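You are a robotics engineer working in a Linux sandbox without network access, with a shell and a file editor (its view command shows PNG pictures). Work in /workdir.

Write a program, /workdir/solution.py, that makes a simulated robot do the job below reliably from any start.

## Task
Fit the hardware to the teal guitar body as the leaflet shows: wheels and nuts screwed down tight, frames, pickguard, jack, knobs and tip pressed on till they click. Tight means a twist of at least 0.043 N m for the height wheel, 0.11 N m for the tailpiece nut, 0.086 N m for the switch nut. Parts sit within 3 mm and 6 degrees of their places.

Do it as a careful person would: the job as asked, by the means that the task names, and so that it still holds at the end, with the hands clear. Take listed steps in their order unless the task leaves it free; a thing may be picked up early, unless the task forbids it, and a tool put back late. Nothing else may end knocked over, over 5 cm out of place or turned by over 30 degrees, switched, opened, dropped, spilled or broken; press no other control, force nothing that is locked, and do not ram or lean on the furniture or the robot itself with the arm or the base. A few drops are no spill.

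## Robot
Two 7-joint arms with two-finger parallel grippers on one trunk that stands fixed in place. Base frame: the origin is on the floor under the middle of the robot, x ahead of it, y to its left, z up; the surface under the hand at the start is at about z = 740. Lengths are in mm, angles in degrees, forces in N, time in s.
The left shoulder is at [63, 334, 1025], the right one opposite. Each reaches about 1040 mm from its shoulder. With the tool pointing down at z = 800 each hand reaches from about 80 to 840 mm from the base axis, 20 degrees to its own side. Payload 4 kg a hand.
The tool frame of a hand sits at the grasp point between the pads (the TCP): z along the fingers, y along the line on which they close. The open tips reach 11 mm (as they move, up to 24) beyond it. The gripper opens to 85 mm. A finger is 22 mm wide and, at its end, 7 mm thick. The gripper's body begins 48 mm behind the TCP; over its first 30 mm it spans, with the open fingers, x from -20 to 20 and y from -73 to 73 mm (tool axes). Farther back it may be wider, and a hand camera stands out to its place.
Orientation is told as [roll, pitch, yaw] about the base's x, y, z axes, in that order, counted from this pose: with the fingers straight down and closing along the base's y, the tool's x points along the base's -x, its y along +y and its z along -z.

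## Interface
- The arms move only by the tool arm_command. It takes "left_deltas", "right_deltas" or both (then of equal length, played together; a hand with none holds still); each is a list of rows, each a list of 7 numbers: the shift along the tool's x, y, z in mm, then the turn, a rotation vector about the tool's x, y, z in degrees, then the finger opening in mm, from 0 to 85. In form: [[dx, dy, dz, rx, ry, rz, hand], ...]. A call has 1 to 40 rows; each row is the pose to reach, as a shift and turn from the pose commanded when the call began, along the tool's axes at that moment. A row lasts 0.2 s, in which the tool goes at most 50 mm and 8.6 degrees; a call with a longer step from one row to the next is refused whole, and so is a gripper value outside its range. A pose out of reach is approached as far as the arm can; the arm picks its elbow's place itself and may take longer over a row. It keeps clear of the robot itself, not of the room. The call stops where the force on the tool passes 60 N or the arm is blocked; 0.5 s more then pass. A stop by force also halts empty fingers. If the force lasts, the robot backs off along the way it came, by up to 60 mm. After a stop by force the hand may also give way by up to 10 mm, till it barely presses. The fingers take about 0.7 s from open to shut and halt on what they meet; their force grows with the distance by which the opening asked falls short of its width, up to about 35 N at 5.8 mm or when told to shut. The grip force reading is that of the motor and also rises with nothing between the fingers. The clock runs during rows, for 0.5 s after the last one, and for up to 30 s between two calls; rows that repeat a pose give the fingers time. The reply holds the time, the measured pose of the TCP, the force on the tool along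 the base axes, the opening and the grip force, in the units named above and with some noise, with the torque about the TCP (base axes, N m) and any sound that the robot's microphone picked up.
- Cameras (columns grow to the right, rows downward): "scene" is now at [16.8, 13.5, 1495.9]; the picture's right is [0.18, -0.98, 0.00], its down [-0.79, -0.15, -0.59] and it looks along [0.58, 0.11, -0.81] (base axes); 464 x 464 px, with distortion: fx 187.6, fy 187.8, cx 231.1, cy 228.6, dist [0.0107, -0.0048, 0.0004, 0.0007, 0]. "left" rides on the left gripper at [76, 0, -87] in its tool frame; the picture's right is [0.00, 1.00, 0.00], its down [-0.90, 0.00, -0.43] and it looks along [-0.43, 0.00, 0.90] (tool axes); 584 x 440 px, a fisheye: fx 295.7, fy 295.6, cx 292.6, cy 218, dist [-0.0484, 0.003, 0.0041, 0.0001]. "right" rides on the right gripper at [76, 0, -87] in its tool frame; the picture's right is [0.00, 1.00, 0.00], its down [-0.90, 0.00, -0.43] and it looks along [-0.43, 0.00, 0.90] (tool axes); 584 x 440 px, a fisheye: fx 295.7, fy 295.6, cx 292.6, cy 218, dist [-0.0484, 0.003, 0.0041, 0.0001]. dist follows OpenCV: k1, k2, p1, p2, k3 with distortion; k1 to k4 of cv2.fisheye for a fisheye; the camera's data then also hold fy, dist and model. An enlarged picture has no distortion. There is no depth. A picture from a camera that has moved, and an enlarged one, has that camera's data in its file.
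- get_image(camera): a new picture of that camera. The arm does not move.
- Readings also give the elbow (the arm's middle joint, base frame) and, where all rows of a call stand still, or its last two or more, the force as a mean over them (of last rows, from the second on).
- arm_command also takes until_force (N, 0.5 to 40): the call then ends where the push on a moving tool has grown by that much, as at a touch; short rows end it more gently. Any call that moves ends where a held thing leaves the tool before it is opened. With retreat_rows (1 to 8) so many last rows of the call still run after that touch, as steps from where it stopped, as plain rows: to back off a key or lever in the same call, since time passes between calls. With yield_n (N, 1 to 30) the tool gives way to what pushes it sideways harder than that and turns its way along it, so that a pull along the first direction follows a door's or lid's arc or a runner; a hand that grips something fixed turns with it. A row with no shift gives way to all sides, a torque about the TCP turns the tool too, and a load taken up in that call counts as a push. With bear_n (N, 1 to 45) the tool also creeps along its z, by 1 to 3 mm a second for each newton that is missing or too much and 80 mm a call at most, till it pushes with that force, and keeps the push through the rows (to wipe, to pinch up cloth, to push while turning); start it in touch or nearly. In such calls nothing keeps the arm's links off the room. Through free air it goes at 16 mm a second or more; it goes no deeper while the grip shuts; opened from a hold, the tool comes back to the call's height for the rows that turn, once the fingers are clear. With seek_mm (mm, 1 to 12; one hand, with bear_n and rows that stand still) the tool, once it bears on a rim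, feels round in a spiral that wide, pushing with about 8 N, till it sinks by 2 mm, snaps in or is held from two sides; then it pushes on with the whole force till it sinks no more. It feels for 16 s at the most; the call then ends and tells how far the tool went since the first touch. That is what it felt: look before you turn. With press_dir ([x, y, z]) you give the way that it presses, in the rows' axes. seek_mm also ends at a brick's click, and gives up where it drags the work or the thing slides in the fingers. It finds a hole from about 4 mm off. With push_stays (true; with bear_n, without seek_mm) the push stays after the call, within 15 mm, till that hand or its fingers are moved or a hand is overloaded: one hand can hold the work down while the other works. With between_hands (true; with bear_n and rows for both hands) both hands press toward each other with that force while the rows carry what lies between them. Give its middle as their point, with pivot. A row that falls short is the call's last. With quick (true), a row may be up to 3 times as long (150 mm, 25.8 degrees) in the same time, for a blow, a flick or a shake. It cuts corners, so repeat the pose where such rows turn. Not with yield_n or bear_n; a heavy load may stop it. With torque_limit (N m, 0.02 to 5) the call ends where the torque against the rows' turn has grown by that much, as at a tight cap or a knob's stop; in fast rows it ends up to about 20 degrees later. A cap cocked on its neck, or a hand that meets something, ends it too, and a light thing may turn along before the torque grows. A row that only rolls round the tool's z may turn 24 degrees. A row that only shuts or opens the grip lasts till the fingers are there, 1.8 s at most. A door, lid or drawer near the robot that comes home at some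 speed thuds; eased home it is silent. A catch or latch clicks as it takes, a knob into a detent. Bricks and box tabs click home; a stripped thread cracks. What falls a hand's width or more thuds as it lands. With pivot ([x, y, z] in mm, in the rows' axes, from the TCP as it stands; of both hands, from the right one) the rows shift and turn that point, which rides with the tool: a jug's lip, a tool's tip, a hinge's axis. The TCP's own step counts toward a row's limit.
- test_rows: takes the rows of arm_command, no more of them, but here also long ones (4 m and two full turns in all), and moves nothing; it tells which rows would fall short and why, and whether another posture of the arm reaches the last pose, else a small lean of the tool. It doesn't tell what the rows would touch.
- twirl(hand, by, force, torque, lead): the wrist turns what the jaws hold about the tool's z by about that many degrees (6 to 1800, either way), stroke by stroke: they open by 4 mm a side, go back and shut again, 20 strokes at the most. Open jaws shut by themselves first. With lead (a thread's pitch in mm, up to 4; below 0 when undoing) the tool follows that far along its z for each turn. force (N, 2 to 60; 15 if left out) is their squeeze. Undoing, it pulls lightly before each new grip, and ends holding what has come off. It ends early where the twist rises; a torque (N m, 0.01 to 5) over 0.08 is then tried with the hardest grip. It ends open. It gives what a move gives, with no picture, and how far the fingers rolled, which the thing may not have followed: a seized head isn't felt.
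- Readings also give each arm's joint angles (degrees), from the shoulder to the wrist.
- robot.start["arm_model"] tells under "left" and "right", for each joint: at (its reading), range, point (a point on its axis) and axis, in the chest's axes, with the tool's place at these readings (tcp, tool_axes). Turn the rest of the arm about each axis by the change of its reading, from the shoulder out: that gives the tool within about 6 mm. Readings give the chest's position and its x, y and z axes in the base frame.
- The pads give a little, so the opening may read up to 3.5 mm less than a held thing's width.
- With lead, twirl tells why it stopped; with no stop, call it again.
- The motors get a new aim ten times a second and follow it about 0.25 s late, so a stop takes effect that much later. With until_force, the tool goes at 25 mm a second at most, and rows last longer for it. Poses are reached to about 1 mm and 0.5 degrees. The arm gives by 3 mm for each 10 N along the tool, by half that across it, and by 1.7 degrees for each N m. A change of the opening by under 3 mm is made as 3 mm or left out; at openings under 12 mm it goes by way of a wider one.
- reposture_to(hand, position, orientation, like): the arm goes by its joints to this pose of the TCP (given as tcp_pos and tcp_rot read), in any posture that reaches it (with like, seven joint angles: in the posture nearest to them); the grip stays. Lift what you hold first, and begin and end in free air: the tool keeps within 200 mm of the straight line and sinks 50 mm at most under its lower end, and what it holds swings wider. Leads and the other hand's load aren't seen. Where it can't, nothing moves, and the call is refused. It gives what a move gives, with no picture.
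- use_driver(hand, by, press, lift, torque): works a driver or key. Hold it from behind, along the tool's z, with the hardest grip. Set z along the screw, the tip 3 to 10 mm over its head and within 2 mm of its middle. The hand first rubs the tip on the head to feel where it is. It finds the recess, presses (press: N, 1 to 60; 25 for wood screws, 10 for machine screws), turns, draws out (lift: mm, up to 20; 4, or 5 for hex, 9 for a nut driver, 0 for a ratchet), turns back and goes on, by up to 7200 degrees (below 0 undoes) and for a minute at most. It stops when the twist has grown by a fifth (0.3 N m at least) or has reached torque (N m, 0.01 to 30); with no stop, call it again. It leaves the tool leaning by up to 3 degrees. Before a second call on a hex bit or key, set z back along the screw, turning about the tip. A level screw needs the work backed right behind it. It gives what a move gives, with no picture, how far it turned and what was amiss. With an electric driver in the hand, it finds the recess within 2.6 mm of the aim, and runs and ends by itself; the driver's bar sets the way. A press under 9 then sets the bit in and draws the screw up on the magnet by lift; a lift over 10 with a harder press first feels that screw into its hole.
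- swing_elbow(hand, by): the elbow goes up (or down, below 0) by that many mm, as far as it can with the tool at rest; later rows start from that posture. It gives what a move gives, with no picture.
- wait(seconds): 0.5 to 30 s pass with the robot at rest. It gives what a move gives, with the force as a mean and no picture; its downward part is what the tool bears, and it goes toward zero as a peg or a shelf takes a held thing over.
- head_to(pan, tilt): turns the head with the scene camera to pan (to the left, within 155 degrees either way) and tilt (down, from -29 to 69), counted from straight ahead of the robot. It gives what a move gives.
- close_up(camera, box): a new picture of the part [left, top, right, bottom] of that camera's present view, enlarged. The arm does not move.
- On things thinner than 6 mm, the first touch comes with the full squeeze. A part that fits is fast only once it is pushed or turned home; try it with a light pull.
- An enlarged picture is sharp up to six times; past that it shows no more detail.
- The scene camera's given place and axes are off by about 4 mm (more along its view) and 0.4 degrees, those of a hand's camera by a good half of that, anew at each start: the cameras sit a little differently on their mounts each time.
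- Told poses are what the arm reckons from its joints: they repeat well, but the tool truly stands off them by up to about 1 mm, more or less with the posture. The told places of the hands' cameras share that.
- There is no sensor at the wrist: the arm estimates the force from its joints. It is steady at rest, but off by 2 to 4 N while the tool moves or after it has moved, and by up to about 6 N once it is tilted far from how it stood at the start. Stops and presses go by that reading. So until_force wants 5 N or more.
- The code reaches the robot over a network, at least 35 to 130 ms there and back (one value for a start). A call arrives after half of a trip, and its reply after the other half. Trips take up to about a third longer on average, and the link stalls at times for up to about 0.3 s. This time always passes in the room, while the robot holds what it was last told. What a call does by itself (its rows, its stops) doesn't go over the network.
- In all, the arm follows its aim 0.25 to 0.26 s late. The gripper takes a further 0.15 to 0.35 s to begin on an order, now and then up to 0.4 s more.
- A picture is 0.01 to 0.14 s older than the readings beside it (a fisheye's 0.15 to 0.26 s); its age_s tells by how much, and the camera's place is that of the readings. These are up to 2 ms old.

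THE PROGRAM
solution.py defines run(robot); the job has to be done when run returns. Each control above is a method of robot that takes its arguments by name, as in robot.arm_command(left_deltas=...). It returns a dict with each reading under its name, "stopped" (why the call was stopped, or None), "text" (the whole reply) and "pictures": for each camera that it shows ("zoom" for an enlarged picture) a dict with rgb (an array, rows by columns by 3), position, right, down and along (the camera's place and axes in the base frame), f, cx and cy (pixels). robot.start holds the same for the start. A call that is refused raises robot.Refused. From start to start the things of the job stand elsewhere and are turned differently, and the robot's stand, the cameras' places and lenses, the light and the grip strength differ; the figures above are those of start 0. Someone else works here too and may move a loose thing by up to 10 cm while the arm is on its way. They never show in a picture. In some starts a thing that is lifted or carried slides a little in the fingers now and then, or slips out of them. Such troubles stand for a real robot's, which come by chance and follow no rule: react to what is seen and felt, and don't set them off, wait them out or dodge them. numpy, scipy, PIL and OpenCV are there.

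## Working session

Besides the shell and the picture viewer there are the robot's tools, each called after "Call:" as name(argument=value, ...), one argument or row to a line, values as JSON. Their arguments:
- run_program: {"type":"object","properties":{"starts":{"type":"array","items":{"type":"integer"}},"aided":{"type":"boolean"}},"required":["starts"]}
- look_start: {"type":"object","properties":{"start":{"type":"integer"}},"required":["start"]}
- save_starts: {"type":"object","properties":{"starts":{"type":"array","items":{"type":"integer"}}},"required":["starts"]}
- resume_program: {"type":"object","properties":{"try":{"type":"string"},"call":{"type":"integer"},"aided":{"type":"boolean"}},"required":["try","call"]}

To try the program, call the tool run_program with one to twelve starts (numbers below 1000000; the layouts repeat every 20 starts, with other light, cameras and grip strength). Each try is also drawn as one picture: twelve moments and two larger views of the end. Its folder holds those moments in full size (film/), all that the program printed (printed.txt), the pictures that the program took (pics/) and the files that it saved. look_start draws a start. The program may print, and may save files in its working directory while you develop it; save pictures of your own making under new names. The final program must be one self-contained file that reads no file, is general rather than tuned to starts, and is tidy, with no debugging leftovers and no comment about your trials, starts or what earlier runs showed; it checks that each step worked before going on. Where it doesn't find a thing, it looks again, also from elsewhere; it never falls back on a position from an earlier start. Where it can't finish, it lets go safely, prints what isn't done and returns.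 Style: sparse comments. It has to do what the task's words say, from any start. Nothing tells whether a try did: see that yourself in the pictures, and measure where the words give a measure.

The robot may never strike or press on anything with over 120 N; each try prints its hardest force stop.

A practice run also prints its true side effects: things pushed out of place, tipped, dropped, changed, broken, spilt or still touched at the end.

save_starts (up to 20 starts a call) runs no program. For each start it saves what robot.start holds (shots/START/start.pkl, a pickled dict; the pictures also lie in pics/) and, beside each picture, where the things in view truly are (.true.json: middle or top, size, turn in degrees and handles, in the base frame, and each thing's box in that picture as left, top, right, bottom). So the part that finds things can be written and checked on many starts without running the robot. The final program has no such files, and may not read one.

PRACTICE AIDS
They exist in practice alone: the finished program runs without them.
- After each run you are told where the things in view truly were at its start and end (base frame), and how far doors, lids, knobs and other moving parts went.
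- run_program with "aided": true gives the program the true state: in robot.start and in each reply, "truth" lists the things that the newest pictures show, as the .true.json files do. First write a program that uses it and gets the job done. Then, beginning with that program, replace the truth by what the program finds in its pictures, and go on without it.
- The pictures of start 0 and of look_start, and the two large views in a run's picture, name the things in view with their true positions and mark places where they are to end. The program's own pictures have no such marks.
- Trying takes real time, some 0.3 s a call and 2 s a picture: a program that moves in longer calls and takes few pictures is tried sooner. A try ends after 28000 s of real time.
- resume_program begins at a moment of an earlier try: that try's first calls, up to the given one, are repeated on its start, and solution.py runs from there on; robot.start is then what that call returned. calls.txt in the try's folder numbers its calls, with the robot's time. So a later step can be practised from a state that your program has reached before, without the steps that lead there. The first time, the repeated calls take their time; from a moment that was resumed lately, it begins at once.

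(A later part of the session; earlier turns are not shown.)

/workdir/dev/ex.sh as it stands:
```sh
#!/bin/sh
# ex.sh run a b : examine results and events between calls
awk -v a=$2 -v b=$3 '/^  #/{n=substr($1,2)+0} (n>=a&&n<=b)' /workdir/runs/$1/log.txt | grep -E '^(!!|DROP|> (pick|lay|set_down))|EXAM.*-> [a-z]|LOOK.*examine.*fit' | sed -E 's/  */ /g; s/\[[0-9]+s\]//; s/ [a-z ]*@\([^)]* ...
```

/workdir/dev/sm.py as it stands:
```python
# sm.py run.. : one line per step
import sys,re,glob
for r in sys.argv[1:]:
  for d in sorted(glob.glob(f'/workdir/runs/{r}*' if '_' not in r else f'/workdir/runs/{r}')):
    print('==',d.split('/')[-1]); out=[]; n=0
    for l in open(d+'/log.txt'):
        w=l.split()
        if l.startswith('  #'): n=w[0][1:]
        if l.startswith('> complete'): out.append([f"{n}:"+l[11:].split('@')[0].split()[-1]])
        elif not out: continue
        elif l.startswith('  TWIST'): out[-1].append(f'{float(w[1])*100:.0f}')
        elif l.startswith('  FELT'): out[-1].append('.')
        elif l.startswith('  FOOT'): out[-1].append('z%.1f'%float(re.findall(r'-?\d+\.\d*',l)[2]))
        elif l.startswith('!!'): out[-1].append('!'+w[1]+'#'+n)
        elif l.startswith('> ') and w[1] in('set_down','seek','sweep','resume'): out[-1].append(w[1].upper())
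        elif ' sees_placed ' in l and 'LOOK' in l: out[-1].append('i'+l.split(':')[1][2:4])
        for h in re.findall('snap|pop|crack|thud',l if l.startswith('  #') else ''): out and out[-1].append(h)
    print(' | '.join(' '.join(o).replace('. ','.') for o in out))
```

Call:
run_program(
  starts=[152,153,154,155,156,157,158,159,160,161,162,163],
  aided=true,
)

```text
start 152: the program ran to its end; ended at 1492 s after 787 calls; force stops 0; side effects: none; picture: runs/045_start152/film.png
truly, at the start (base frame, mm): cream pickup middle [330.0, -315.0, 753.0], turned -153.0 degrees; black pickup middle [526.0, -194.0, 753.0], turned 118.0 degrees; guitar bridge middle [549.0, 411.0, 747.0], turned 13.0 degrees; tailpiece middle [439.0, 479.0, 748.0], turned 79.0 degrees; control plate middle [618.0, 499.0, 753.0], turned -89.0 degrees; switch ring middle [613.0, -342.0, 753.0], turned -121.0 degrees; pickup frame middle [784.0, -227.0, 744.0], turned 31.0 degrees; pickup frame middle [457.0, -292.0, 744.0], turned 0.0 degrees; height wheel middle [399.0, 381.0, 744.0], turned -70.0 degrees; tailpiece nut middle [344.0, 408.0, 747.0], turned 123.0 degrees; height wheel middle [348.0, 608.0, 744.0], turned -79.0 degrees; tailpiece nut middle [310.0, 657.0, 747.0], turned 164.0 degrees; gold dome knob middle [528.0, 534.0, 749.0], turned 77.0 degrees; gold dome knob middle [411.0, 556.0, 749.0], turned -33.0 degrees; gold dome knob middle [680.0, 555.0, 749.0], turned -88.0 degrees; gold dome knob middle [445.0, 407.0, 749.0], turned -131.0 degrees
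truly, at the end (base frame, mm): cream pickup middle [499.0, 82.0, 788.0], turned -90.0 degrees; black pickup middle [498.0, -3.0, 788.0], turned 90.0 degrees; guitar bridge middle [498.0, 132.0, 804.0], turned -90.0 degrees; tailpiece middle [498.0, 182.0, 798.0], turned 90.0 degrees; control plate middle [395.0, 208.0, 788.0], turned 90.0 degrees; switch ring middle [587.0, -14.0, 788.0], turned -72.0 degrees; pickup frame middle [498.0, -4.0, 791.0], turned 90.0 degrees; pickup frame middle [498.0, 82.0, 791.0], turned -90.0 degrees; tailpiece nut middle [539.0, 182.0, 803.0], turned 94.0 degrees; tailpiece nut middle [457.0, 182.0, 803.0], turned 76.0 degrees; gold dome knob middle [395.0, 186.0, 799.0], turned 32.0 degrees; gold dome knob middle [395.0, 230.0, 799.0], turned -78.0 degrees; gold dome knob middle [395.0, 274.0, 799.0], turned -118.0 degrees; gold dome knob middle [395.0, 142.0, 799.0], turned -162.0 degrees; switch nut middle [586.0, -15.0, 793.0], turned -64.0 degrees; switch tip middle [586.0, -15.0, 810.0], turned -47.0 degrees

start 153: the program ran to its end; ended at 1400 s after 719 calls; force stops 0; side effects: none; picture: runs/045_start153/film.png
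truly, at the start (base frame, mm): cream pickup middle [399.0, -397.0, 753.0], turned -82.0 degrees; black pickup middle [379.0, -266.0, 753.0], turned -172.0 degrees; guitar bridge middle [544.0, 562.0, 747.0], turned -160.0 degrees; tailpiece middle [547.0, 367.0, 748.0], turned -146.0 degrees; control plate middle [659.0, 457.0, 753.0], turned -77.0 degrees; switch ring middle [654.0, -373.0, 753.0], turned -117.0 degrees; pickup frame middle [593.0, -225.0, 744.0], turned -96.0 degrees; pickup frame middle [475.0, -300.0, 744.0], turned 102.0 degrees; height wheel middle [727.0, 359.0, 744.0], turned 72.0 degrees; tailpiece nut middle [395.0, 619.0, 747.0], turned -79.0 degrees; height wheel middle [837.0, 446.0, 744.0], turned 173.0 degrees; tailpiece nut middle [478.0, 339.0, 747.0], turned -20.0 degrees; gold dome knob middle [493.0, 582.0, 749.0], turned -42.0 degrees; gold dome knob middle [536.0, 468.0, 749.0], turned -156.0 degrees; gold dome knob middle [363.0, 187.0, 749.0], turned 11.0 degrees; gold dome knob middle [415.0, 509.0, 749.0], turned 53.0 degrees
truly, at the end (base frame, mm): cream pickup middle [548.0, 33.0, 788.0], turned -89.0 degrees; black pickup middle [548.0, -53.0, 788.0], turned -90.0 degrees; guitar bridge middle [548.0, 82.0, 804.0], turned 91.0 degrees; tailpiece middle [548.0, 132.0, 798.0], turned -90.0 degrees; control plate middle [445.0, 158.0, 788.0], turned 90.0 degrees; switch ring middle [637.0, -64.0, 788.0], turned -90.0 degrees; pickup frame middle [548.0, 32.0, 791.0], turned -90.0 degrees; pickup frame middle [548.0, -54.0, 791.0], turned 90.0 degrees; height wheel middle [511.0, 82.0, 793.0], turned 42.0 degrees; tailpiece nut middle [589.0, 132.0, 803.0], turned -155.0 degrees; height wheel middle [585.0, 82.0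, 793.0], turned 143.0 degrees; tailpiece nut middle [507.0, 132.0, 803.0], turned -66.0 degrees; gold dome knob middle [445.0, 180.0, 799.0], turned -88.0 degrees; gold dome knob middle [445.0, 92.0, 799.0], turned 158.0 degrees; gold dome knob middle [445.0, 224.0, 799.0], turned 26.0 degrees; gold dome knob middle [445.0, 136.0, 799.0], turned 9.0 degrees

start 154: the program ran to its end; ended at 1543 s after 799 calls; force stops 0; side effects: none; picture: runs/045_start154/film.png
truly, at the start (base frame, mm): cream pickup middle [375.0, -354.0, 753.0], turned -83.0 degrees; black pickup middle [373.0, -428.0, 753.0], turned 171.0 degrees; guitar bridge middle [370.0, 338.0, 747.0], turned -124.0 degrees; tailpiece middle [507.0, 405.0, 748.0], turned -88.0 degrees; control plate middle [640.0, 310.0, 753.0], turned -79.0 degrees; switch ring middle [596.0, -484.0, 753.0], turned -81.0 degrees; pickup frame middle [475.0, -338.0, 744.0], turned -80.0 degrees; pickup frame middle [509.0, -437.0, 744.0], turned -78.0 degrees; height wheel middle [368.0, 247.0, 744.0], turned 37.0 degrees; tailpiece nut middle [725.0, 235.0, 747.0], turned -86.0 degrees; height wheel middle [465.0, 236.0, 744.0], turned 156.0 degrees; tailpiece nut middle [378.0, 410.0, 747.0], turned 74.0 degrees; gold dome knob middle [464.0, 454.0, 749.0], turned 108.0 degrees; gold dome knob middle [314.0, 59.0, 749.0], turned -84.0 degrees; gold dome knob middle [418.0, 446.0, 749.0], turned -69.0 degrees; gold dome knob middle [568.0, 353.0, 749.0], turned -171.0 degrees
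truly, at the end (base frame, mm): cream pickup middle [498.0, -68.0, 788.0], turned 90.0 degrees; black pickup middle [498.0, -154.0, 788.0], turned 90.0 degrees; guitar bridge middle [498.0, -18.0, 804.0], turned -90.0 degrees; tailpiece middle [499.0, 32.0, 798.0], turned -90.0 degrees; control plate middle [395.0, 58.0, 788.0], turned 90.0 degrees; switch ring middle [586.0, -165.0, 788.0], turned -31.0 degrees; pickup frame middle [498.0, -68.0, 791.0], turned -89.0 degrees; pickup frame middle [498.0, -154.0, 791.0], turned -90.0 degrees; height wheel middle [535.0, -18.0, 793.0], turned -7.0 degrees; tailpiece nut middle [457.0, 32.0, 803.0], turned -136.0 degrees; height wheel middle [461.0, -18.0, 793.0], turned 127.0 degrees; tailpiece nut middle [539.0, 32.0, 803.0], turned 11.0 degrees; gold dome knob middle [395.0, 80.0, 799.0], turned 48.0 degrees; gold dome knob middle [395.0, -8.0, 799.0], turned -84.0 degrees; gold dome knob middle [395.0, 124.0, 799.0], turned -165.0 degrees; gold dome knob middle [395.0, 36.0, 799.0], turned 144.0 degrees

start 155: the program ran to its end; ended at 1470 s after 739 calls; force stops 0; side effects: none; picture: runs/045_start155/film.png
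truly, at the start (base frame, mm): cream pickup middle [438.0, -481.0, 753.0], turned -125.0 degrees; black pickup middle [447.0, -352.0, 753.0], turned -70.0 degrees; guitar bridge middle [373.0, 251.0, 747.0], turned -26.0 degrees; tailpiece middle [484.0, 316.0, 748.0], turned 163.0 degrees; control plate middle [697.0, 327.0, 753.0], turned -85.0 degrees; switch ring middle [689.0, -494.0, 753.0], turned -104.0 degrees; pickup frame middle [556.0, -418.0, 744.0], turned -87.0 degrees; pickup frame middle [841.0, -321.0, 744.0], turned 6.0 degrees; height wheel middle [543.0, 501.0, 744.0], turned 136.0 degrees; tailpiece nut middle [397.0, 388.0, 747.0], turned 82.0 degrees; height wheel middle [564.0, 246.0, 744.0], turned -138.0 degrees; tailpiece nut middle [583.0, 295.0, 747.0], turned -7.0 degrees; gold dome knob middle [362.0, 143.0, 749.0], turned 128.0 degrees; gold dome knob middle [490.0, 231.0, 749.0], turned -129.0 degrees; gold dome knob middle [493.0, 402.0, 749.0], turned -174.0 degrees; gold dome knob middle [421.0, 326.0, 749.0], turned -67.0 degrees
truly, at the end (base frame, mm): cream pickup middle [548.0, -68.0, 788.0], turned -90.0 degrees; black pickup middle [548.0, -154.0, 788.0], turned -90.0 degrees; guitar bridge middle [547.0, -18.0, 804.0], turned -90.0 degrees; tailpiece middle [548.0, 32.0, 798.0], turned 90.0 degrees; control plate middle [445.0, 58.0, 788.0], turned 90.0 degrees; switch ring middle [637.0, -165.0, 788.0], turned -71.0 degrees; pickup frame middle [548.0, -68.0, 791.0], turned -90.0 degrees; pickup frame middle [548.0, -154.0, 791.0], turned 90.0 degrees; height wheel middle [585.0, -18.0, 793.0], turned 75.0 degrees; tailpiece nut middle [589.0, 32.0, 803.0], turned 22.0 degrees; height wheel middle [511.0, -18.0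, 793.0], turned -168.0 degrees; tailpiece nut middle [507.0, 32.0, 803.0], turned -36.0 degrees; gold dome knob middle [445.0, 124.0, 799.0], turned 127.0 degrees; gold dome knob middle [445.0, -8.0, 799.0], turned -160.0 degrees; gold dome knob middle [445.0, 80.0, 799.0], turned 147.0 degrees; gold dome knob middle [445.0, 36.0, 799.0], turned -89.0 degrees

start 156: the program ran to its end; ended at 1489 s after 724 calls; force stops 0; side effects: none; picture: runs/045_start156/film.png
truly, at the start (base frame, mm): cream pickup middle [456.0, -258.0, 753.0], turned 122.0 degrees; black pickup middle [436.0, -350.0, 753.0], turned -157.0 degrees; guitar bridge middle [411.0, 385.0, 747.0], turned 68.0 degrees; tailpiece middle [555.0, 541.0, 748.0], turned -94.0 degrees; control plate middle [646.0, 435.0, 753.0], turned -89.0 degrees; switch ring middle [759.0, -375.0, 753.0], turned -82.0 degrees; pickup frame middle [553.0, -230.0, 744.0], turned -93.0 degrees; pickup frame middle [543.0, -352.0, 744.0], turned 93.0 degrees; height wheel middle [460.0, 337.0, 744.0], turned 80.0 degrees; tailpiece nut middle [802.0, 346.0, 747.0], turned -38.0 degrees; height wheel middle [738.0, 369.0, 744.0], turned 16.0 degrees; tailpiece nut middle [694.0, 331.0, 747.0], turned -168.0 degrees; gold dome knob middle [742.0, 157.0, 749.0], turned 10.0 degrees; gold dome knob middle [541.0, 327.0, 749.0], turned 165.0 degrees; gold dome knob middle [446.0, 531.0, 749.0], turned -105.0 degrees; gold dome knob middle [591.0, 466.0, 749.0], turned -112.0 degrees
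truly, at the end (base frame, mm): cream pickup middle [548.0, 33.0, 788.0], turned 91.0 degrees; black pickup middle [548.0, -53.0, 788.0], turned -90.0 degrees; guitar bridge middle [548.0, 82.0, 804.0], turned 90.0 degrees; tailpiece middle [548.0, 132.0, 798.0], turned -90.0 degrees; control plate middle [445.0, 158.0, 788.0], turned 90.0 degrees; switch ring middle [636.0, -64.0, 788.0], turned -64.0 degrees; pickup frame middle [548.0, 32.0, 791.0], turned -90.0 degrees; pickup frame middle [548.0, -54.0, 791.0], turned 90.0 degrees; height wheel middle [511.0, 82.0, 793.0], turned 50.0 degrees; height wheel middle [585.0, 82.0, 793.0], turned -13.0 degrees; tailpiece nut middle [507.0, 132.0, 803.0], turned 145.0 degrees; gold dome knob middle [445.0, 224.0, 799.0], turned 86.0 degrees; gold dome knob middle [445.0, 92.0, 799.0], turned 135.0 degrees; gold dome knob middle [445.0, 180.0, 799.0], turned -150.0 degrees; gold dome knob middle [445.0, 136.0, 799.0], turned -142.0 degrees; switch nut middle [636.0, -65.0, 793.0], turned -40.0 degrees

start 157: the program ran to its end; ended at 1655 s after 842 calls; force stops 0; side effects: none; picture: runs/045_start157/film.png
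truly, at the start (base frame, mm): cream pickup middle [746.0, -368.0, 753.0], turned -92.0 degrees; black pickup middle [405.0, -289.0, 753.0], turned 155.0 degrees; guitar bridge middle [508.0, 407.0, 747.0], turned -40.0 degrees; tailpiece middle [713.0, 370.0, 748.0], turned -27.0 degrees; control plate middle [630.0, 359.0, 753.0], turned -86.0 degrees; switch ring middle [695.0, -437.0, 753.0], turned -120.0 degrees; pickup frame middle [527.0, -284.0, 744.0], turned -81.0 degrees; pickup frame middle [509.0, -363.0, 744.0], turned -91.0 degrees; height wheel middle [331.0, 282.0, 744.0], turned 90.0 degrees; tailpiece nut middle [403.0, 418.0, 747.0], turned -17.0 degrees; height wheel middle [464.0, 339.0, 744.0], turned -102.0 degrees; tailpiece nut middle [361.0, 464.0, 747.0], turned 133.0 degrees; gold dome knob middle [444.0, 473.0, 749.0], turned -49.0 degrees; gold dome knob middle [299.0, 239.0, 749.0], turned -85.0 degrees; gold dome knob middle [563.0, 283.0, 749.0], turned -65.0 degrees; gold dome knob middle [441.0, 297.0, 749.0], turned -58.0 degrees
truly, at the end (base frame, mm): cream pickup middle [499.0, -17.0, 788.0], turned -90.0 degrees; black pickup middle [499.0, -103.0, 788.0], turned 90.0 degrees; guitar bridge middle [498.0, 33.0, 804.0], turned -91.0 degrees; tailpiece middle [498.0, 83.0, 798.0], turned -91.0 degrees; control plate middle [396.0, 109.0, 788.0], turned 90.0 degrees; switch ring middle [587.0, -114.0, 788.0], turned -81.0 degrees; pickup frame middle [498.0, -17.0, 791.0], turned -90.0 degrees; pickup frame middle [498.0, -103.0, 791.0], turned -90.0 degrees; height wheel middle [535.0, 33.0, 793.0], turned 61.0 degrees; tailpiece nut middle [457.0, 83.0, 803.0], turned -93.0 degrees; height wheel middle [461.0, 33.0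, 793.0], turned -146.0 degrees; tailpiece nut middle [539.0, 83.0, 803.0], turned 59.0 degrees; gold dome knob middle [395.0, 130.0, 799.0], turned -95.0 degrees; gold dome knob middle [395.0, 174.0, 799.0], turned -103.0 degrees; gold dome knob middle [395.0, 86.0, 799.0], turned -95.0 degrees; gold dome knob middle [395.0, 42.0, 799.0], turned -88.0 degrees

start 158: the program ran to its end; ended at 1506 s after 777 calls; force stops 0; side effects: none; picture: runs/045_start158/film.png
truly, at the start (base frame, mm): cream pickup middle [388.0, -283.0, 753.0], turned 159.0 degrees; black pickup middle [467.0, -299.0, 753.0], turned 93.0 degrees; guitar bridge middle [424.0, 329.0, 747.0], turned -167.0 degrees; tailpiece middle [490.0, 392.0, 748.0], turned 10.0 degrees; control plate middle [669.0, 346.0, 753.0], turned -90.0 degrees; switch ring middle [547.0, -426.0, 753.0], turned -63.0 degrees; pickup frame middle [605.0, -311.0, 744.0], turned -91.0 degrees; pickup frame middle [852.0, -366.0, 744.0], turned -84.0 degrees; height wheel middle [396.0, 440.0, 744.0], turned -134.0 degrees; tailpiece nut middle [380.0, 326.0, 747.0], turned -113.0 degrees; height wheel middle [616.0, 335.0, 744.0], turned -132.0 degrees; tailpiece nut middle [722.0, 310.0, 747.0], turned 14.0 degrees; gold dome knob middle [575.0, 308.0, 749.0], turned 160.0 degrees; gold dome knob middle [416.0, 534.0, 749.0], turned 59.0 degrees; gold dome knob middle [464.0, 546.0, 749.0], turned -20.0 degrees; gold dome knob middle [459.0, 480.0, 749.0], turned 13.0 degrees
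truly, at the end (base frame, mm): cream pickup middle [549.0, -17.0, 788.0], turned 90.0 degrees; black pickup middle [548.0, -103.0, 788.0], turned 90.0 degrees; guitar bridge middle [548.0, 33.0, 804.0], turned 90.0 degrees; tailpiece middle [548.0, 82.0, 798.0], turned 90.0 degrees; control plate middle [445.0, 108.0, 788.0], turned 90.0 degrees; switch ring middle [636.0, -114.0, 788.0], turned -33.0 degrees; pickup frame middle [548.0, -18.0, 791.0], turned -90.0 degrees; pickup frame middle [548.0, -104.0, 791.0], turned -90.0 degrees; tailpiece nut middle [589.0, 82.0, 803.0], turned -147.0 degrees; height wheel middle [511.0, 32.0, 793.0], turned -162.0 degrees; tailpiece nut middle [507.0, 82.0, 803.0], turned -35.0 degrees; gold dome knob middle [445.0, 42.0, 799.0], turned 133.0 degrees; gold dome knob middle [445.0, 174.0, 799.0], turned 71.0 degrees; gold dome knob middle [445.0, 130.0, 799.0], turned -81.0 degrees; gold dome knob middle [445.0, 86.0, 799.0], turned -32.0 degrees; switch nut middle [636.0, -115.0, 793.0], turned 96.0 degrees

start 159: the program ran to its end; ended at 2418 s after 1190 calls; force stops 0; side effects: none; picture: runs/045_start159/film.png
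truly, at the start (base frame, mm): cream pickup middle [409.0, -124.0, 753.0], turned 111.0 degrees; black pickup middle [453.0, -228.0, 753.0], turned 118.0 degrees; guitar bridge middle [494.0, 461.0, 747.0], turned 2.0 degrees; tailpiece middle [546.0, 448.0, 748.0], turned -180.0 degrees; control plate middle [650.0, 542.0, 753.0], turned -89.0 degrees; switch ring middle [635.0, -290.0, 753.0], turned -64.0 degrees; pickup frame middle [579.0, -121.0, 744.0], turned 51.0 degrees; pickup frame middle [758.0, -262.0, 744.0], turned -154.0 degrees; height wheel middle [507.0, 568.0, 744.0], turned -137.0 degrees; tailpiece nut middle [545.0, 630.0, 747.0], turned -1.0 degrees; height wheel middle [707.0, 446.0, 744.0], turned 110.0 degrees; tailpiece nut middle [619.0, 424.0, 747.0], turned -20.0 degrees; gold dome knob middle [465.0, 572.0, 749.0], turned 141.0 degrees; gold dome knob middle [389.0, 462.0, 749.0], turned 15.0 degrees; gold dome knob middle [455.0, 639.0, 749.0], turned -61.0 degrees; gold dome knob middle [455.0, 506.0, 749.0], turned -152.0 degrees
truly, at the end (base frame, mm): cream pickup middle [547.0, 132.0, 788.0], turned 91.0 degrees; black pickup middle [548.0, 46.0, 788.0], turned 91.0 degrees; guitar bridge middle [473.0, 457.0, 747.0], turned 120.0 degrees; tailpiece middle [548.0, 232.0, 798.0], turned 90.0 degrees; control plate middle [445.0, 257.0, 788.0], turned -90.0 degrees; switch ring middle [636.0, 36.0, 788.0], turned -35.0 degrees; pickup frame middle [548.0, 132.0, 791.0], turned 89.0 degrees; pickup frame middle [548.0, 46.0, 791.0], turned -89.0 degrees; height wheel middle [585.0, 182.0, 793.0], turned 178.0 degrees; tailpiece nut middle [507.0, 232.0, 803.0], turned -60.0 degrees; height wheel middle [511.0, 182.0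, 793.0], turned 77.0 degrees; tailpiece nut middle [589.0, 232.0, 803.0], turned -50.0 degrees; gold dome knob middle [445.0, 236.0, 799.0], turned 93.0 degrees; gold dome knob middle [445.0, 324.0, 799.0], turned -15.0 degrees; gold dome knob middle [445.0, 280.0, 799.0], turned -106.0 degrees; gold dome knob middle [445.0, 192.0, 799.0], turned 163.0 degrees
SKIPPED bridge@(0.0, 0.0) the bridge was not where it had been seen

start 160: the program ran to its end; ended at 1525 s after 754 calls; force stops 0; side effects: none; picture: runs/045_start160/film.png
truly, at the start (base frame, mm): cream pickup middle [462.0, -229.0, 753.0], turned -96.0 degrees; black pickup middle [444.0, -316.0, 753.0], turned -84.0 degrees; guitar bridge middle [613.0, 358.0, 747.0], turned -91.0 degrees; tailpiece middle [621.0, 493.0, 748.0], turned 108.0 degrees; control plate middle [723.0, 450.0, 753.0], turned -79.0 degrees; switch ring middle [721.0, -400.0, 753.0], turned -97.0 degrees; pickup frame middle [642.0, -227.0, 744.0], turned -104.0 degrees; pickup frame middle [647.0, -310.0, 744.0], turned -99.0 degrees; height wheel middle [505.0, 376.0, 744.0], turned 58.0 degrees; tailpiece nut middle [435.0, 623.0, 747.0], turned -80.0 degrees; height wheel middle [765.0, 323.0, 744.0], turned 90.0 degrees; tailpiece nut middle [576.0, 557.0, 747.0], turned -78.0 degrees; gold dome knob middle [441.0, 389.0, 749.0], turned 102.0 degrees; gold dome knob middle [491.0, 487.0, 749.0], turned 94.0 degrees; gold dome knob middle [527.0, 561.0, 749.0], turned 73.0 degrees; gold dome knob middle [541.0, 327.0, 749.0], turned 147.0 degrees
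truly, at the end (base frame, mm): cream pickup middle [597.0, 33.0, 788.0], turned -90.0 degrees; black pickup middle [598.0, -54.0, 788.0], turned -89.0 degrees; guitar bridge middle [598.0, 82.0, 804.0], turned -90.0 degrees; tailpiece middle [598.0, 132.0, 798.0], turned 90.0 degrees; control plate middle [495.0, 158.0, 788.0], turned -90.0 degrees; switch ring middle [686.0, -65.0, 788.0], turned -68.0 degrees; pickup frame middle [598.0, 32.0, 791.0], turned -90.0 degrees; pickup frame middle [598.0, -54.0, 791.0], turned -89.0 degrees; height wheel middle [635.0, 82.0, 793.0], turned 28.0 degrees; tailpiece nut middle [639.0, 132.0, 803.0], turned -154.0 degrees; height wheel middle [561.0, 82.0, 793.0], turned 60.0 degrees; tailpiece nut middle [557.0, 132.0, 803.0], turned -136.0 degrees; gold dome knob middle [495.0, 180.0, 799.0], turned 71.0 degrees; gold dome knob middle [495.0, 224.0, 799.0], turned 62.0 degrees; gold dome knob middle [495.0, 92.0, 799.0], turned 14.0 degrees; gold dome knob middle [495.0, 136.0, 799.0], turned 116.0 degrees

start 161: the program ran to its end; ended at 1431 s after 734 calls; force stops 0; side effects: none; picture: runs/045_start161/film.png
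truly, at the start (base frame, mm): cream pickup middle [383.0, -162.0, 753.0], turned 17.0 degrees; black pickup middle [422.0, -289.0, 753.0], turned 85.0 degrees; guitar bridge middle [397.0, 530.0, 747.0], turned 119.0 degrees; tailpiece middle [569.0, 462.0, 748.0], turned -4.0 degrees; control plate middle [641.0, 501.0, 753.0], turned -105.0 degrees; switch ring middle [765.0, -245.0, 753.0], turned -127.0 degrees; pickup frame middle [858.0, -148.0, 744.0], turned -109.0 degrees; pickup frame middle [553.0, -182.0, 744.0], turned -117.0 degrees; height wheel middle [384.0, 383.0, 744.0], turned -93.0 degrees; tailpiece nut middle [449.0, 612.0, 747.0], turned 21.0 degrees; height wheel middle [525.0, 458.0, 744.0], turned 136.0 degrees; tailpiece nut middle [446.0, 417.0, 747.0], turned -5.0 degrees; gold dome knob middle [352.0, 143.0, 749.0], turned 48.0 degrees; gold dome knob middle [738.0, 539.0, 749.0], turned -1.0 degrees; gold dome knob middle [508.0, 373.0, 749.0], turned -39.0 degrees; gold dome knob middle [496.0, 530.0, 749.0], turned -70.0 degrees
truly, at the end (base frame, mm): cream pickup middle [548.0, 83.0, 788.0], turned 90.0 degrees; black pickup middle [548.0, -3.0, 788.0], turned 90.0 degrees; guitar bridge middle [548.0, 133.0, 804.0], turned 90.0 degrees; tailpiece middle [548.0, 183.0, 798.0], turned -90.0 degrees; control plate middle [445.0, 208.0, 788.0], turned 90.0 degrees; switch ring middle [636.0, -14.0, 788.0], turned -95.0 degrees; pickup frame middle [548.0, -3.0, 791.0], turned -90.0 degrees; pickup frame middle [548.0, 83.0, 791.0], turned -90.0 degrees; height wheel middle [585.0, 133.0, 793.0], turned -123.0 degrees; tailpiece nut middle [589.0, 183.0, 803.0], turned -44.0 degrees; height wheel middle [511.0, 133.0, 793.0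], turned 92.0 degrees; tailpiece nut middle [507.0, 183.0, 803.0], turned -52.0 degrees; gold dome knob middle [445.0, 274.0, 799.0], turned 79.0 degrees; gold dome knob middle [445.0, 230.0, 799.0], turned -32.0 degrees; gold dome knob middle [445.0, 142.0, 799.0], turned -69.0 degrees; gold dome knob middle [445.0, 186.0, 799.0], turned -115.0 degrees

start 162: the program ran to its end; ended at 1444 s after 731 calls; force stops 0; side effects: none; picture: runs/045_start162/film.png
truly, at the start (base frame, mm): cream pickup middle [394.0, -153.0, 753.0], turned 103.0 degrees; black pickup middle [314.0, -163.0, 753.0], turned 163.0 degrees; guitar bridge middle [428.0, 664.0, 747.0], turned 69.0 degrees; tailpiece middle [454.0, 434.0, 748.0], turned -89.0 degrees; control plate middle [624.0, 504.0, 753.0], turned -79.0 degrees; switch ring middle [652.0, -287.0, 753.0], turned -58.0 degrees; pickup frame middle [542.0, -153.0, 744.0], turned 168.0 degrees; pickup frame middle [502.0, -285.0, 744.0], turned -168.0 degrees; height wheel middle [389.0, 532.0, 744.0], turned 175.0 degrees; tailpiece nut middle [827.0, 480.0, 747.0], turned -49.0 degrees; height wheel middle [332.0, 559.0, 744.0], turned -41.0 degrees; tailpiece nut middle [343.0, 494.0, 747.0], turned -35.0 degrees; gold dome knob middle [557.0, 632.0, 749.0], turned 133.0 degrees; gold dome knob middle [307.0, 333.0, 749.0], turned -11.0 degrees; gold dome knob middle [423.0, 479.0, 749.0], turned 112.0 degrees; gold dome knob middle [485.0, 593.0, 749.0], turned 31.0 degrees
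truly, at the end (base frame, mm): cream pickup middle [499.0, 133.0, 788.0], turned 90.0 degrees; black pickup middle [498.0, 47.0, 788.0], turned 90.0 degrees; guitar bridge middle [498.0, 182.0, 804.0], turned 91.0 degrees; tailpiece middle [498.0, 233.0, 798.0], turned -90.0 degrees; control plate middle [395.0, 258.0, 788.0], turned -90.0 degrees; switch ring middle [586.0, 36.0, 788.0], turned -29.0 degrees; pickup frame middle [498.0, 132.0, 791.0], turned 90.0 degrees; pickup frame middle [498.0, 46.0, 791.0], turned -90.0 degrees; height wheel middle [461.0, 182.0, 793.0], turned 119.0 degrees; height wheel middle [535.0, 182.0, 793.0], turned -100.0 degrees; tailpiece nut middle [457.0, 232.0, 803.0], turned -97.0 degrees; gold dome knob middle [395.0, 280.0, 799.0], turned 86.0 degrees; gold dome knob middle [395.0, 324.0, 799.0], turned -10.0 degrees; gold dome knob middle [395.0, 192.0, 799.0], turned 68.0 degrees; gold dome knob middle [395.0, 236.0, 799.0], turned -15.0 degrees; switch nut middle [586.0, 35.0, 793.0], turned 69.0 degrees

start 163: the program ran to its end; ended at 1396 s after 718 calls; force stops 0; side effects: none; picture: runs/045_start163/film.png
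truly, at the start (base frame, mm): cream pickup middle [480.0, -395.0, 753.0], turned 135.0 degrees; black pickup middle [337.0, -293.0, 753.0], turned 63.0 degrees; guitar bridge middle [374.0, 490.0, 747.0], turned 69.0 degrees; tailpiece middle [418.0, 352.0, 748.0], turned 79.0 degrees; control plate middle [581.0, 397.0, 753.0], turned -93.0 degrees; switch ring middle [560.0, -380.0, 753.0], turned -78.0 degrees; pickup frame middle [461.0, -233.0, 744.0], turned -78.0 degrees; pickup frame middle [445.0, -315.0, 744.0], turned -96.0 degrees; height wheel middle [315.0, 572.0, 744.0], turned -128.0 degrees; tailpiece nut middle [514.0, 595.0, 747.0], turned -146.0 degrees; height wheel middle [258.0, 483.0, 744.0], turned -81.0 degrees; tailpiece nut middle [512.0, 341.0, 747.0], turned 155.0 degrees; gold dome knob middle [295.0, 334.0, 749.0], turned 122.0 degrees; gold dome knob middle [482.0, 539.0, 749.0], turned 152.0 degrees; gold dome knob middle [293.0, 619.0, 749.0], turned 76.0 degrees; gold dome knob middle [515.0, 424.0, 749.0], turned 103.0 degrees
truly, at the end (base frame, mm): cream pickup middle [448.0, 33.0, 788.0], turned 90.0 degrees; black pickup middle [448.0, -53.0, 788.0], turned 90.0 degrees; guitar bridge middle [448.0, 83.0, 804.0], turned 90.0 degrees; tailpiece middle [449.0, 133.0, 798.0], turned 90.0 degrees; control plate middle [345.0, 158.0, 788.0], turned 90.0 degrees; switch ring middle [536.0, -65.0, 788.0], turned -25.0 degrees; pickup frame middle [448.0, 33.0, 791.0], turned -89.0 degrees; pickup frame middle [448.0, -53.0, 791.0], turned -90.0 degrees; height wheel middle [411.0, 83.0, 793.0], turned 141.0 degrees; tailpiece nut middle [489.0, 133.0, 803.0], turned 122.0 degrees; tailpiece nut middle [407.0, 133.0, 803.0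], turned 107.0 degrees; gold dome knob middle [345.0, 224.0, 799.0], turned 106.0 degrees; gold dome knob middle [345.0, 136.0, 799.0], turned 92.0 degrees; gold dome knob middle [345.0, 180.0, 799.0], turned 1.0 degrees; gold dome knob middle [345.0, 92.0, 799.0], turned 58.0 degrees; switch nut middle [536.0, -64.0, 793.0], turned -87.0 degrees
```

```bash
cd /workdir/dev; python3 sm.py 045 | cut -c1-260; ./ex.sh 045_start159 150 700 100 | head -90
```

```text
== 045_start152
90:tailpiece ..z3.1 i82 | 117:wheel .z4.7 2 9 18 8 6 14 15 8 i82 | 161:wheel .z4.5 2 6 23 8 11 6 17 16 i81 | 205:bridge .z10.4 i85 | 226:nut .z16.6 -2 -2 2 -3 14 17 5 16 13 16 4 8 i82 | 285:nut .z16.4 2 -0 3 7 9 14 16 6 11 8 18 8 i77 | 344:pickup .z-12.1 i78 |
== 045_start153
90:tailpiece .z2.5 i80 | 116:wheel .z4.1 0 5 7 16 20 -10 28 23 i80 | 160:wheel .z4.4 3 -1 37 12 11 -0 23 16 i80 | 204:bridge .z9.9 i82 | 225:nut .z16.5 24 10 13 18 17 7 9 12 i81 | 274:nut .z17.1 11 8 20 19 24 11 12 2 i77 | 323:pickup .z-11.9 i79 | 346:pickup .
== 045_start154
89:tailpiece !insert#102 SEEK .z3.0 i82 | 135:wheel .z4.0 4 8 24 15 21 13 26 19 i83 | 179:wheel .z4.3 5 5 28 16 17 14 22 17 i82 | 223:bridge !insert#234 SEEK .z10.0 i82 | 265:nut .z16.6 10 27 4 20 10 29 17 15 i84 | 315:nut .z16.4 11 28 17 10 4 20 21 7 i81 | 36
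== 045_start155
91:tailpiece .z3.0 i81 | 113:wheel .z4.2 -8 5 7 18 18 12 -0 26 i82 | 157:wheel ..z3.2 3 5 10 14 16 10 13 16 i81 | 204:bridge .z10.7 i84 | 225:nut !insert#236 SEEK .z16.4 16 10 14 20 19 9 13 12 i83 | 295:nut .z16.8 20 10 4 22 14 4 9 20 i81 | 344:pickup .z-11.0 
== 045_start156
82:tailpiece .z3.1 i83 | 107:wheel .z4.5 4 5 21 19 19 10 25 12 i83 | 151:wheel .z4.5 1 5 7 23 19 8 20 19 i82 | 195:bridge !pick#204 SEEK .z10.1 i86 | 237:nut .z16.6 12 12 11 25 23 8 13 25 i84 | 286:nut .z16.6 11 8 21 -3 12 20 27 17 i80 | 335:pickup .z-10.5 i76
== 045_start157
92:tailpiece .z3.0 i77 | 116:wheel .z4.3 6 1 5 7 15 23 11 12 i79 | 160:wheel .z4.7 -1 0 10 11 8 18 22 1 i79 | 204:bridge .z10.1 i78 | 225:nut .z16.4 1 -5 -3 4 11 4 18 17 10 17 16 23 i81 | 284:nut .z16.3 4 3 1 2 14 12 24 11 26 6 19 10 i77 | 343:pickup .z-12.1 i
== 045_start158
93:tailpiece .z3.1 i77 | 117:wheel .z4.3 2 2 20 21 31 12 25 23 i80 | 161:wheel .z4.0 1 6 12 21 17 11 17 18 i79 | 205:bridge .z10.1 i80 | 226:nut .z16.5 15 15 18 32 14 8 22 32 i79 | 275:nut .z16.5 10 12 11 8 0 -0 12 23 12 20 30 18 i75 | 333:pickup .z-11.3 i81 |
== 045_start159
111:tailpiece .z2.9 i82 | 133:wheel ....z2.9 10 -3 3 4 5 20 16 8 8 17 10 5 i81 | 196:wheel !insert#207 SEEK .z4.1 2 2 6 20 20 10 10 20 i81 | 262:bridge !insert#273 SEEK SET_DOWN z-39.8 !pick#304 SEEK SET_DOWN z-39.9 !pick#336 SET_DOWN z-39.9 !pick#358 SEEK SET
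== 045_start160
91:tailpiece .z3.9 i82 | 114:wheel .z4.2 -1 3 9 14 2 19 9 3 i82 | 158:wheel .z4.1 -1 6 9 11 7 22 10 -3 i81 | 202:bridge .z9.8 i84 | 223:nut .z16.5 13 18 7 11 13 22 9 14 i83 | 272:nut .z16.4 10 8 11 24 8 13 12 15 i79 | 321:pickup .z-11.5 i80 | 342:pickup .z-11.
== 045_start161
91:tailpiece .z3.0 i78 | 114:wheel .z4.6 1 3 6 9 11 33 19 8 i79 | 158:wheel .z4.3 3 1 4 33 23 18 11 30 i79 | 202:bridge .z10.0 i80 | 223:nut .z16.3 13 23 -2 -18 2 34 12 8 i80 | 272:nut .z16.0 6 18 12 21 14 26 -1 6 i70 | 321:pickup .z-11.9 i79 | 342:pickup .z-1
== 045_start162
88:tailpiece .z2.9 i80 | 111:wheel .z3.6 3 6 5 34 31 11 13 24 i79 | 155:wheel !pick#164 SEEK .z4.5 2 5 7 5 15 19 7 12 i79 | 219:bridge .z9.9 i80 | 240:nut .z16.7 24 11 14 17 28 14 7 15 i79 | 289:nut .z16.8 9 20 19 8 7 21 13 -0 i79 | 338:pickup .z-11.7 i78 | 35
== 045_start163
89:tailpiece !pick#99 SEEK .z3.0 i81 | 132:wheel .z4.0 6 4 22 18 14 8 34 19 i80 | 176:wheel .z3.9 4 1 23 11 10 10 17 12 i82 | 220:bridge .z9.5 i83 | 241:nut .z16.3 15 12 11 21 18 20 11 17 i83 | 290:nut .z16.5 12 13 24 11 20 1 28 19 i78 | 339:pickup .z-12.0 i78
> pick left height wheel[506.4 568.3 740. ]
 202 heiel:0.74 taiut:0.40 fit 0.84 trust 0.83 nov 0.00 slant 0 = height wheel[506.3 568. 740. ]
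!! insert ('the height wheel slipped from the fingers')
 219 heiel:0.84 heiel:0.84 fit 0.76 trust 1.01 nov 0.90 slant 0 = height wheel[523.1 544.6 740. ]
> pick left height wheel[523.1 544.6 740. ]
 224 heiel:0.72 heiel:0.72 fit 0.70 trust 0.95 nov 0.92 slant 0 = height wheel[523.2 544.8 740. ]
> pick left bridge[493.6 461.3 740. ]
 268 brige:0.87 fit 0.37 trust 0.69 nov 0.38 slant 0 = bridge[494.2 461.3 740. ]
!! insert ('the bridge slipped from the fingers')
 283 brige:0.78 brige:0.65 fit 0.59 trust 0.87 nov 0.92 slant 90 = bridge[455.7 452.6 747.3]/90/72
> pick left bridge[455.7 452.6 747.3]/90/72
 288 brige:0.83 brige:0.83 fit 0.00 trust 0.66 nov 0.92 slant 90 = bridge[455.7 451.8 747.3]/90/72
> set_down
> lay left [465.73 461.99 747.3 ] [87.75 23.51 23.51] 
> pick left bridge[462.1 468.3 740. ]
 305 brige:0.70 brige:0.49 fit 0.10 trust 0.50 nov 0.69 slant 90 = bridge[469.9 463.1 747.3]/90/30
!! pick ('the bridge was not')
 315 brige:0.86 brige:0.86 fit 0.00 trust 0.66 nov 0.95 slant 90 = bridge[466.9 461.5 747.3]/90/30
> pick left bridge[466.9 461.5 747.3]/90/30
 320 brige:0.77 brige:0.77 fit 0.00 trust 0.65 nov 0.96 slant 90 = bridge[465.3 460.3 747.3]/90/30
> set_down
> lay left [465.73 461.99 747.3 ] [87.75 23.51 23.51] 
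> pick left bridge[462.1 468.3 740. ]
 337 brige:0.70 brige:0.50 fit 0.12 trust 0.59 nov 0.84 slant 90 = bridge[470.9 463.2 747.3]/90/30
!! pick ('the bridge was not')
> pick left bridge[470.9 463.2 747.3]/90/30
 342 brige:0.78 brige:0.78 fit 0.00 trust 0.62 nov 0.85 slant 90 = bridge[468.5 461.9 747.3]/90/30
> set_down
> lay left [465.73 461.99 747.3 ] [87.75 23.51 23.51] 
> pick left bridge[462.1 468.3 740. ]
 359 brige:0.65 brige:0.46 fit 0.04 trust 0.52 nov 0.85 slant 90 = bridge[470.8 462.8 747.3]/90/30
!! pick ('the bridge was not')
 369 brige:0.86 brige:0.86 fit 0.00 trust 0.61 nov 0.88 slant 90 = bridge[464. 459.1 747.3]/90/30
> pick left bridge[464. 459.1 747.3]/90/30
 374 brige:0.78 brige:0.78 fit 0.00 trust 0.62 nov 0.88 slant 90 = bridge[464. 458.9 747.3]/90/30
> set_down
> lay left [465.73 461.99 747.3 ] [87.75 23.51 23.51] 
> pick left bridge[462.1 468.3 740. ]
 391 brige:0.69 brige:0.49 fit 0.03 trust 0.53 nov 0.86 slant 90 = bridge[470.3 462.5 747.3]/90/30
!! pick ('the bridge was not')
> pick left bridge[470.3 462.5 747.3]/90/30
 396 brige:0.78 brige:0.78 fit 0.00 trust 0.61 nov 0.86 slant 90 = bridge[469. 461.7 747.3]/90/30
> set_down
> lay left [465.73 461.99 747.3 ] [87.75 23.51 23.51] 
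> pick left bridge[462.1 468.3 740. ]
 413 brige:0.69 brige:0.50 fit 0.04 trust 0.54 nov 0.84 slant 90 = bridge[470. 462.9 747.3]/90/30
!! pick ('the bridge was not')
> pick left bridge[470. 462.9 747.3]/90/30
 418 brige:0.78 brige:0.78 fit 0.00 trust 0.62 nov 0.88 slant 90 = bridge[466.9 461. 747.3]/90/30
> set_down
> lay left [465.73 461.99 747.3 ] [87.75 23.51 23.51] 
> pick left bridge[462.1 468.3 740. ]
 435 brige:0.69 brige:0.47 fit 0.10 trust 0.56 nov 0.84 slant 90 = bridge[469.9 462.8 747.3]/90/30
!! pick ('the bridge was not')
> pick left bridge[469.9 462.8 747.3]/90/30
 440 brige:0.77 brige:0.77 fit 0.00 trust 0.62 nov 0.88 slant 90 = bridge[466.7 460.7 747.3]/90/30
> set_down
> lay left [465.73 461.99 747.3 ] [87.75 23.51 23.51] 
> pick left bridge[462.1 468.3 740. ]
 457 brige:0.66 brige:0.46 fit 0.09 trust 0.55 nov 0.86 slant 90 = bridge[470.5 463. 747.3]/90/30
!! pick ('the bridge was not')
> pick left bridge[470.5 463. 747.3]/90/30
 462 brige:0.78 brige:0.78 fit 0.00 trust 0.62 nov 0.87 slant 90 = bridge[462.7 458.6 747.3]/90/30
!! pick ('the bridge was not')
> pick left bridge[462.7 458.6 747.3]/90/30
 467 brige:0.77 brige:0.77 fit 0.00 trust 0.49 nov 0.87 slant 90 = bridge[463.1 458.9 747.3]/90/30
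> set_down
> lay left [465.73 461.99 747.3 ] [87.75 23.51 23.51] 
> pick left bridge[462.1 468.3 740. ]
 484 brige:0.76 brige:0.50 fit 0.04 trust 0.45 nov 0.87 slant 90 = bridge[467.8 462.2 747.3]/90/30
!! pick ('the bridge was not')
 494 brige:0.86 brige:0.86 fit 0.01 trust 0.51 nov 0.91 slant 90 = bridge[467.2 461.7 747.3]/90/30
 495 brige:0.86 brige:0.86 fit 0.00 trust 0.49 nov 0.86 slant 90 = bridge[468.7 462.6 747.3]/90/30
 517 brige:0.68 brige:0.68 fit 0.00 trust 0.14 nov 0.21 slant 75 = bridge[557.8 373.7 767.2]/90/-178
 524 brige:0.87 brige:0.87 fit 0.06 trust 0.47 nov 0.94 slant 153 = bridge[472.1 451.8 761.5]/146/36
 526 brige:0.74 brige:0.74 fit 0.01 trust 0.26 nov 0.32 slant 90 = bridge[405.3 71.7 750.3]/90/87
 530 brige:0.80 brige:0.79 fit 0.31 trust 0.54 nov 0.88 slant 90 = bridge[468.4 462.1 747.3]/90/31
> pick left bridge[468.4 462.1 747.3]/90/31
 535 brige:0.77 brige:0.76 fit 0.00 trust 0.50 nov 0.89 slant 90 = bridge[468. 462. 747.3]/90/30
> set_down
> lay left [465.73 461.99 747.3 ] [87.75 23.51 23.51] 
> pick left bridge[462.1 468.3 740. ]
 552 brige:0.70 brige:0.51 fit 0.09 trust 0.45 nov 0.87 slant 90 = bridge[470.2 463.4 747.3]/90/30
!! pick ('the bridge was not')
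 562 brige:0.86 brige:0.86 fit 0.00 trust 0.51 nov 0.90 slant 90 = bridge[467.2 461.6 747.3]/90/30
 563 brige:0.86 brige:0.85 fit 0.02 trust 0.47 nov 0.87 slant 90 = bridge[468. 462.1 747.3]/90/30
 592 brige:0.83 brige:0.82 fit 0.15 trust 0.52 nov 0.89 slant 90 = bridge[466.9 460.9 747.3]/90/30
> pick left bridge[466.9 460.9 747.3]/90/30
 597 brige:0.77 brige:0.77 fit 0.00 trust 0.53 nov 0.93 slant 90 = bridge[465. 460. 747.3]/90/30
> set_down
```

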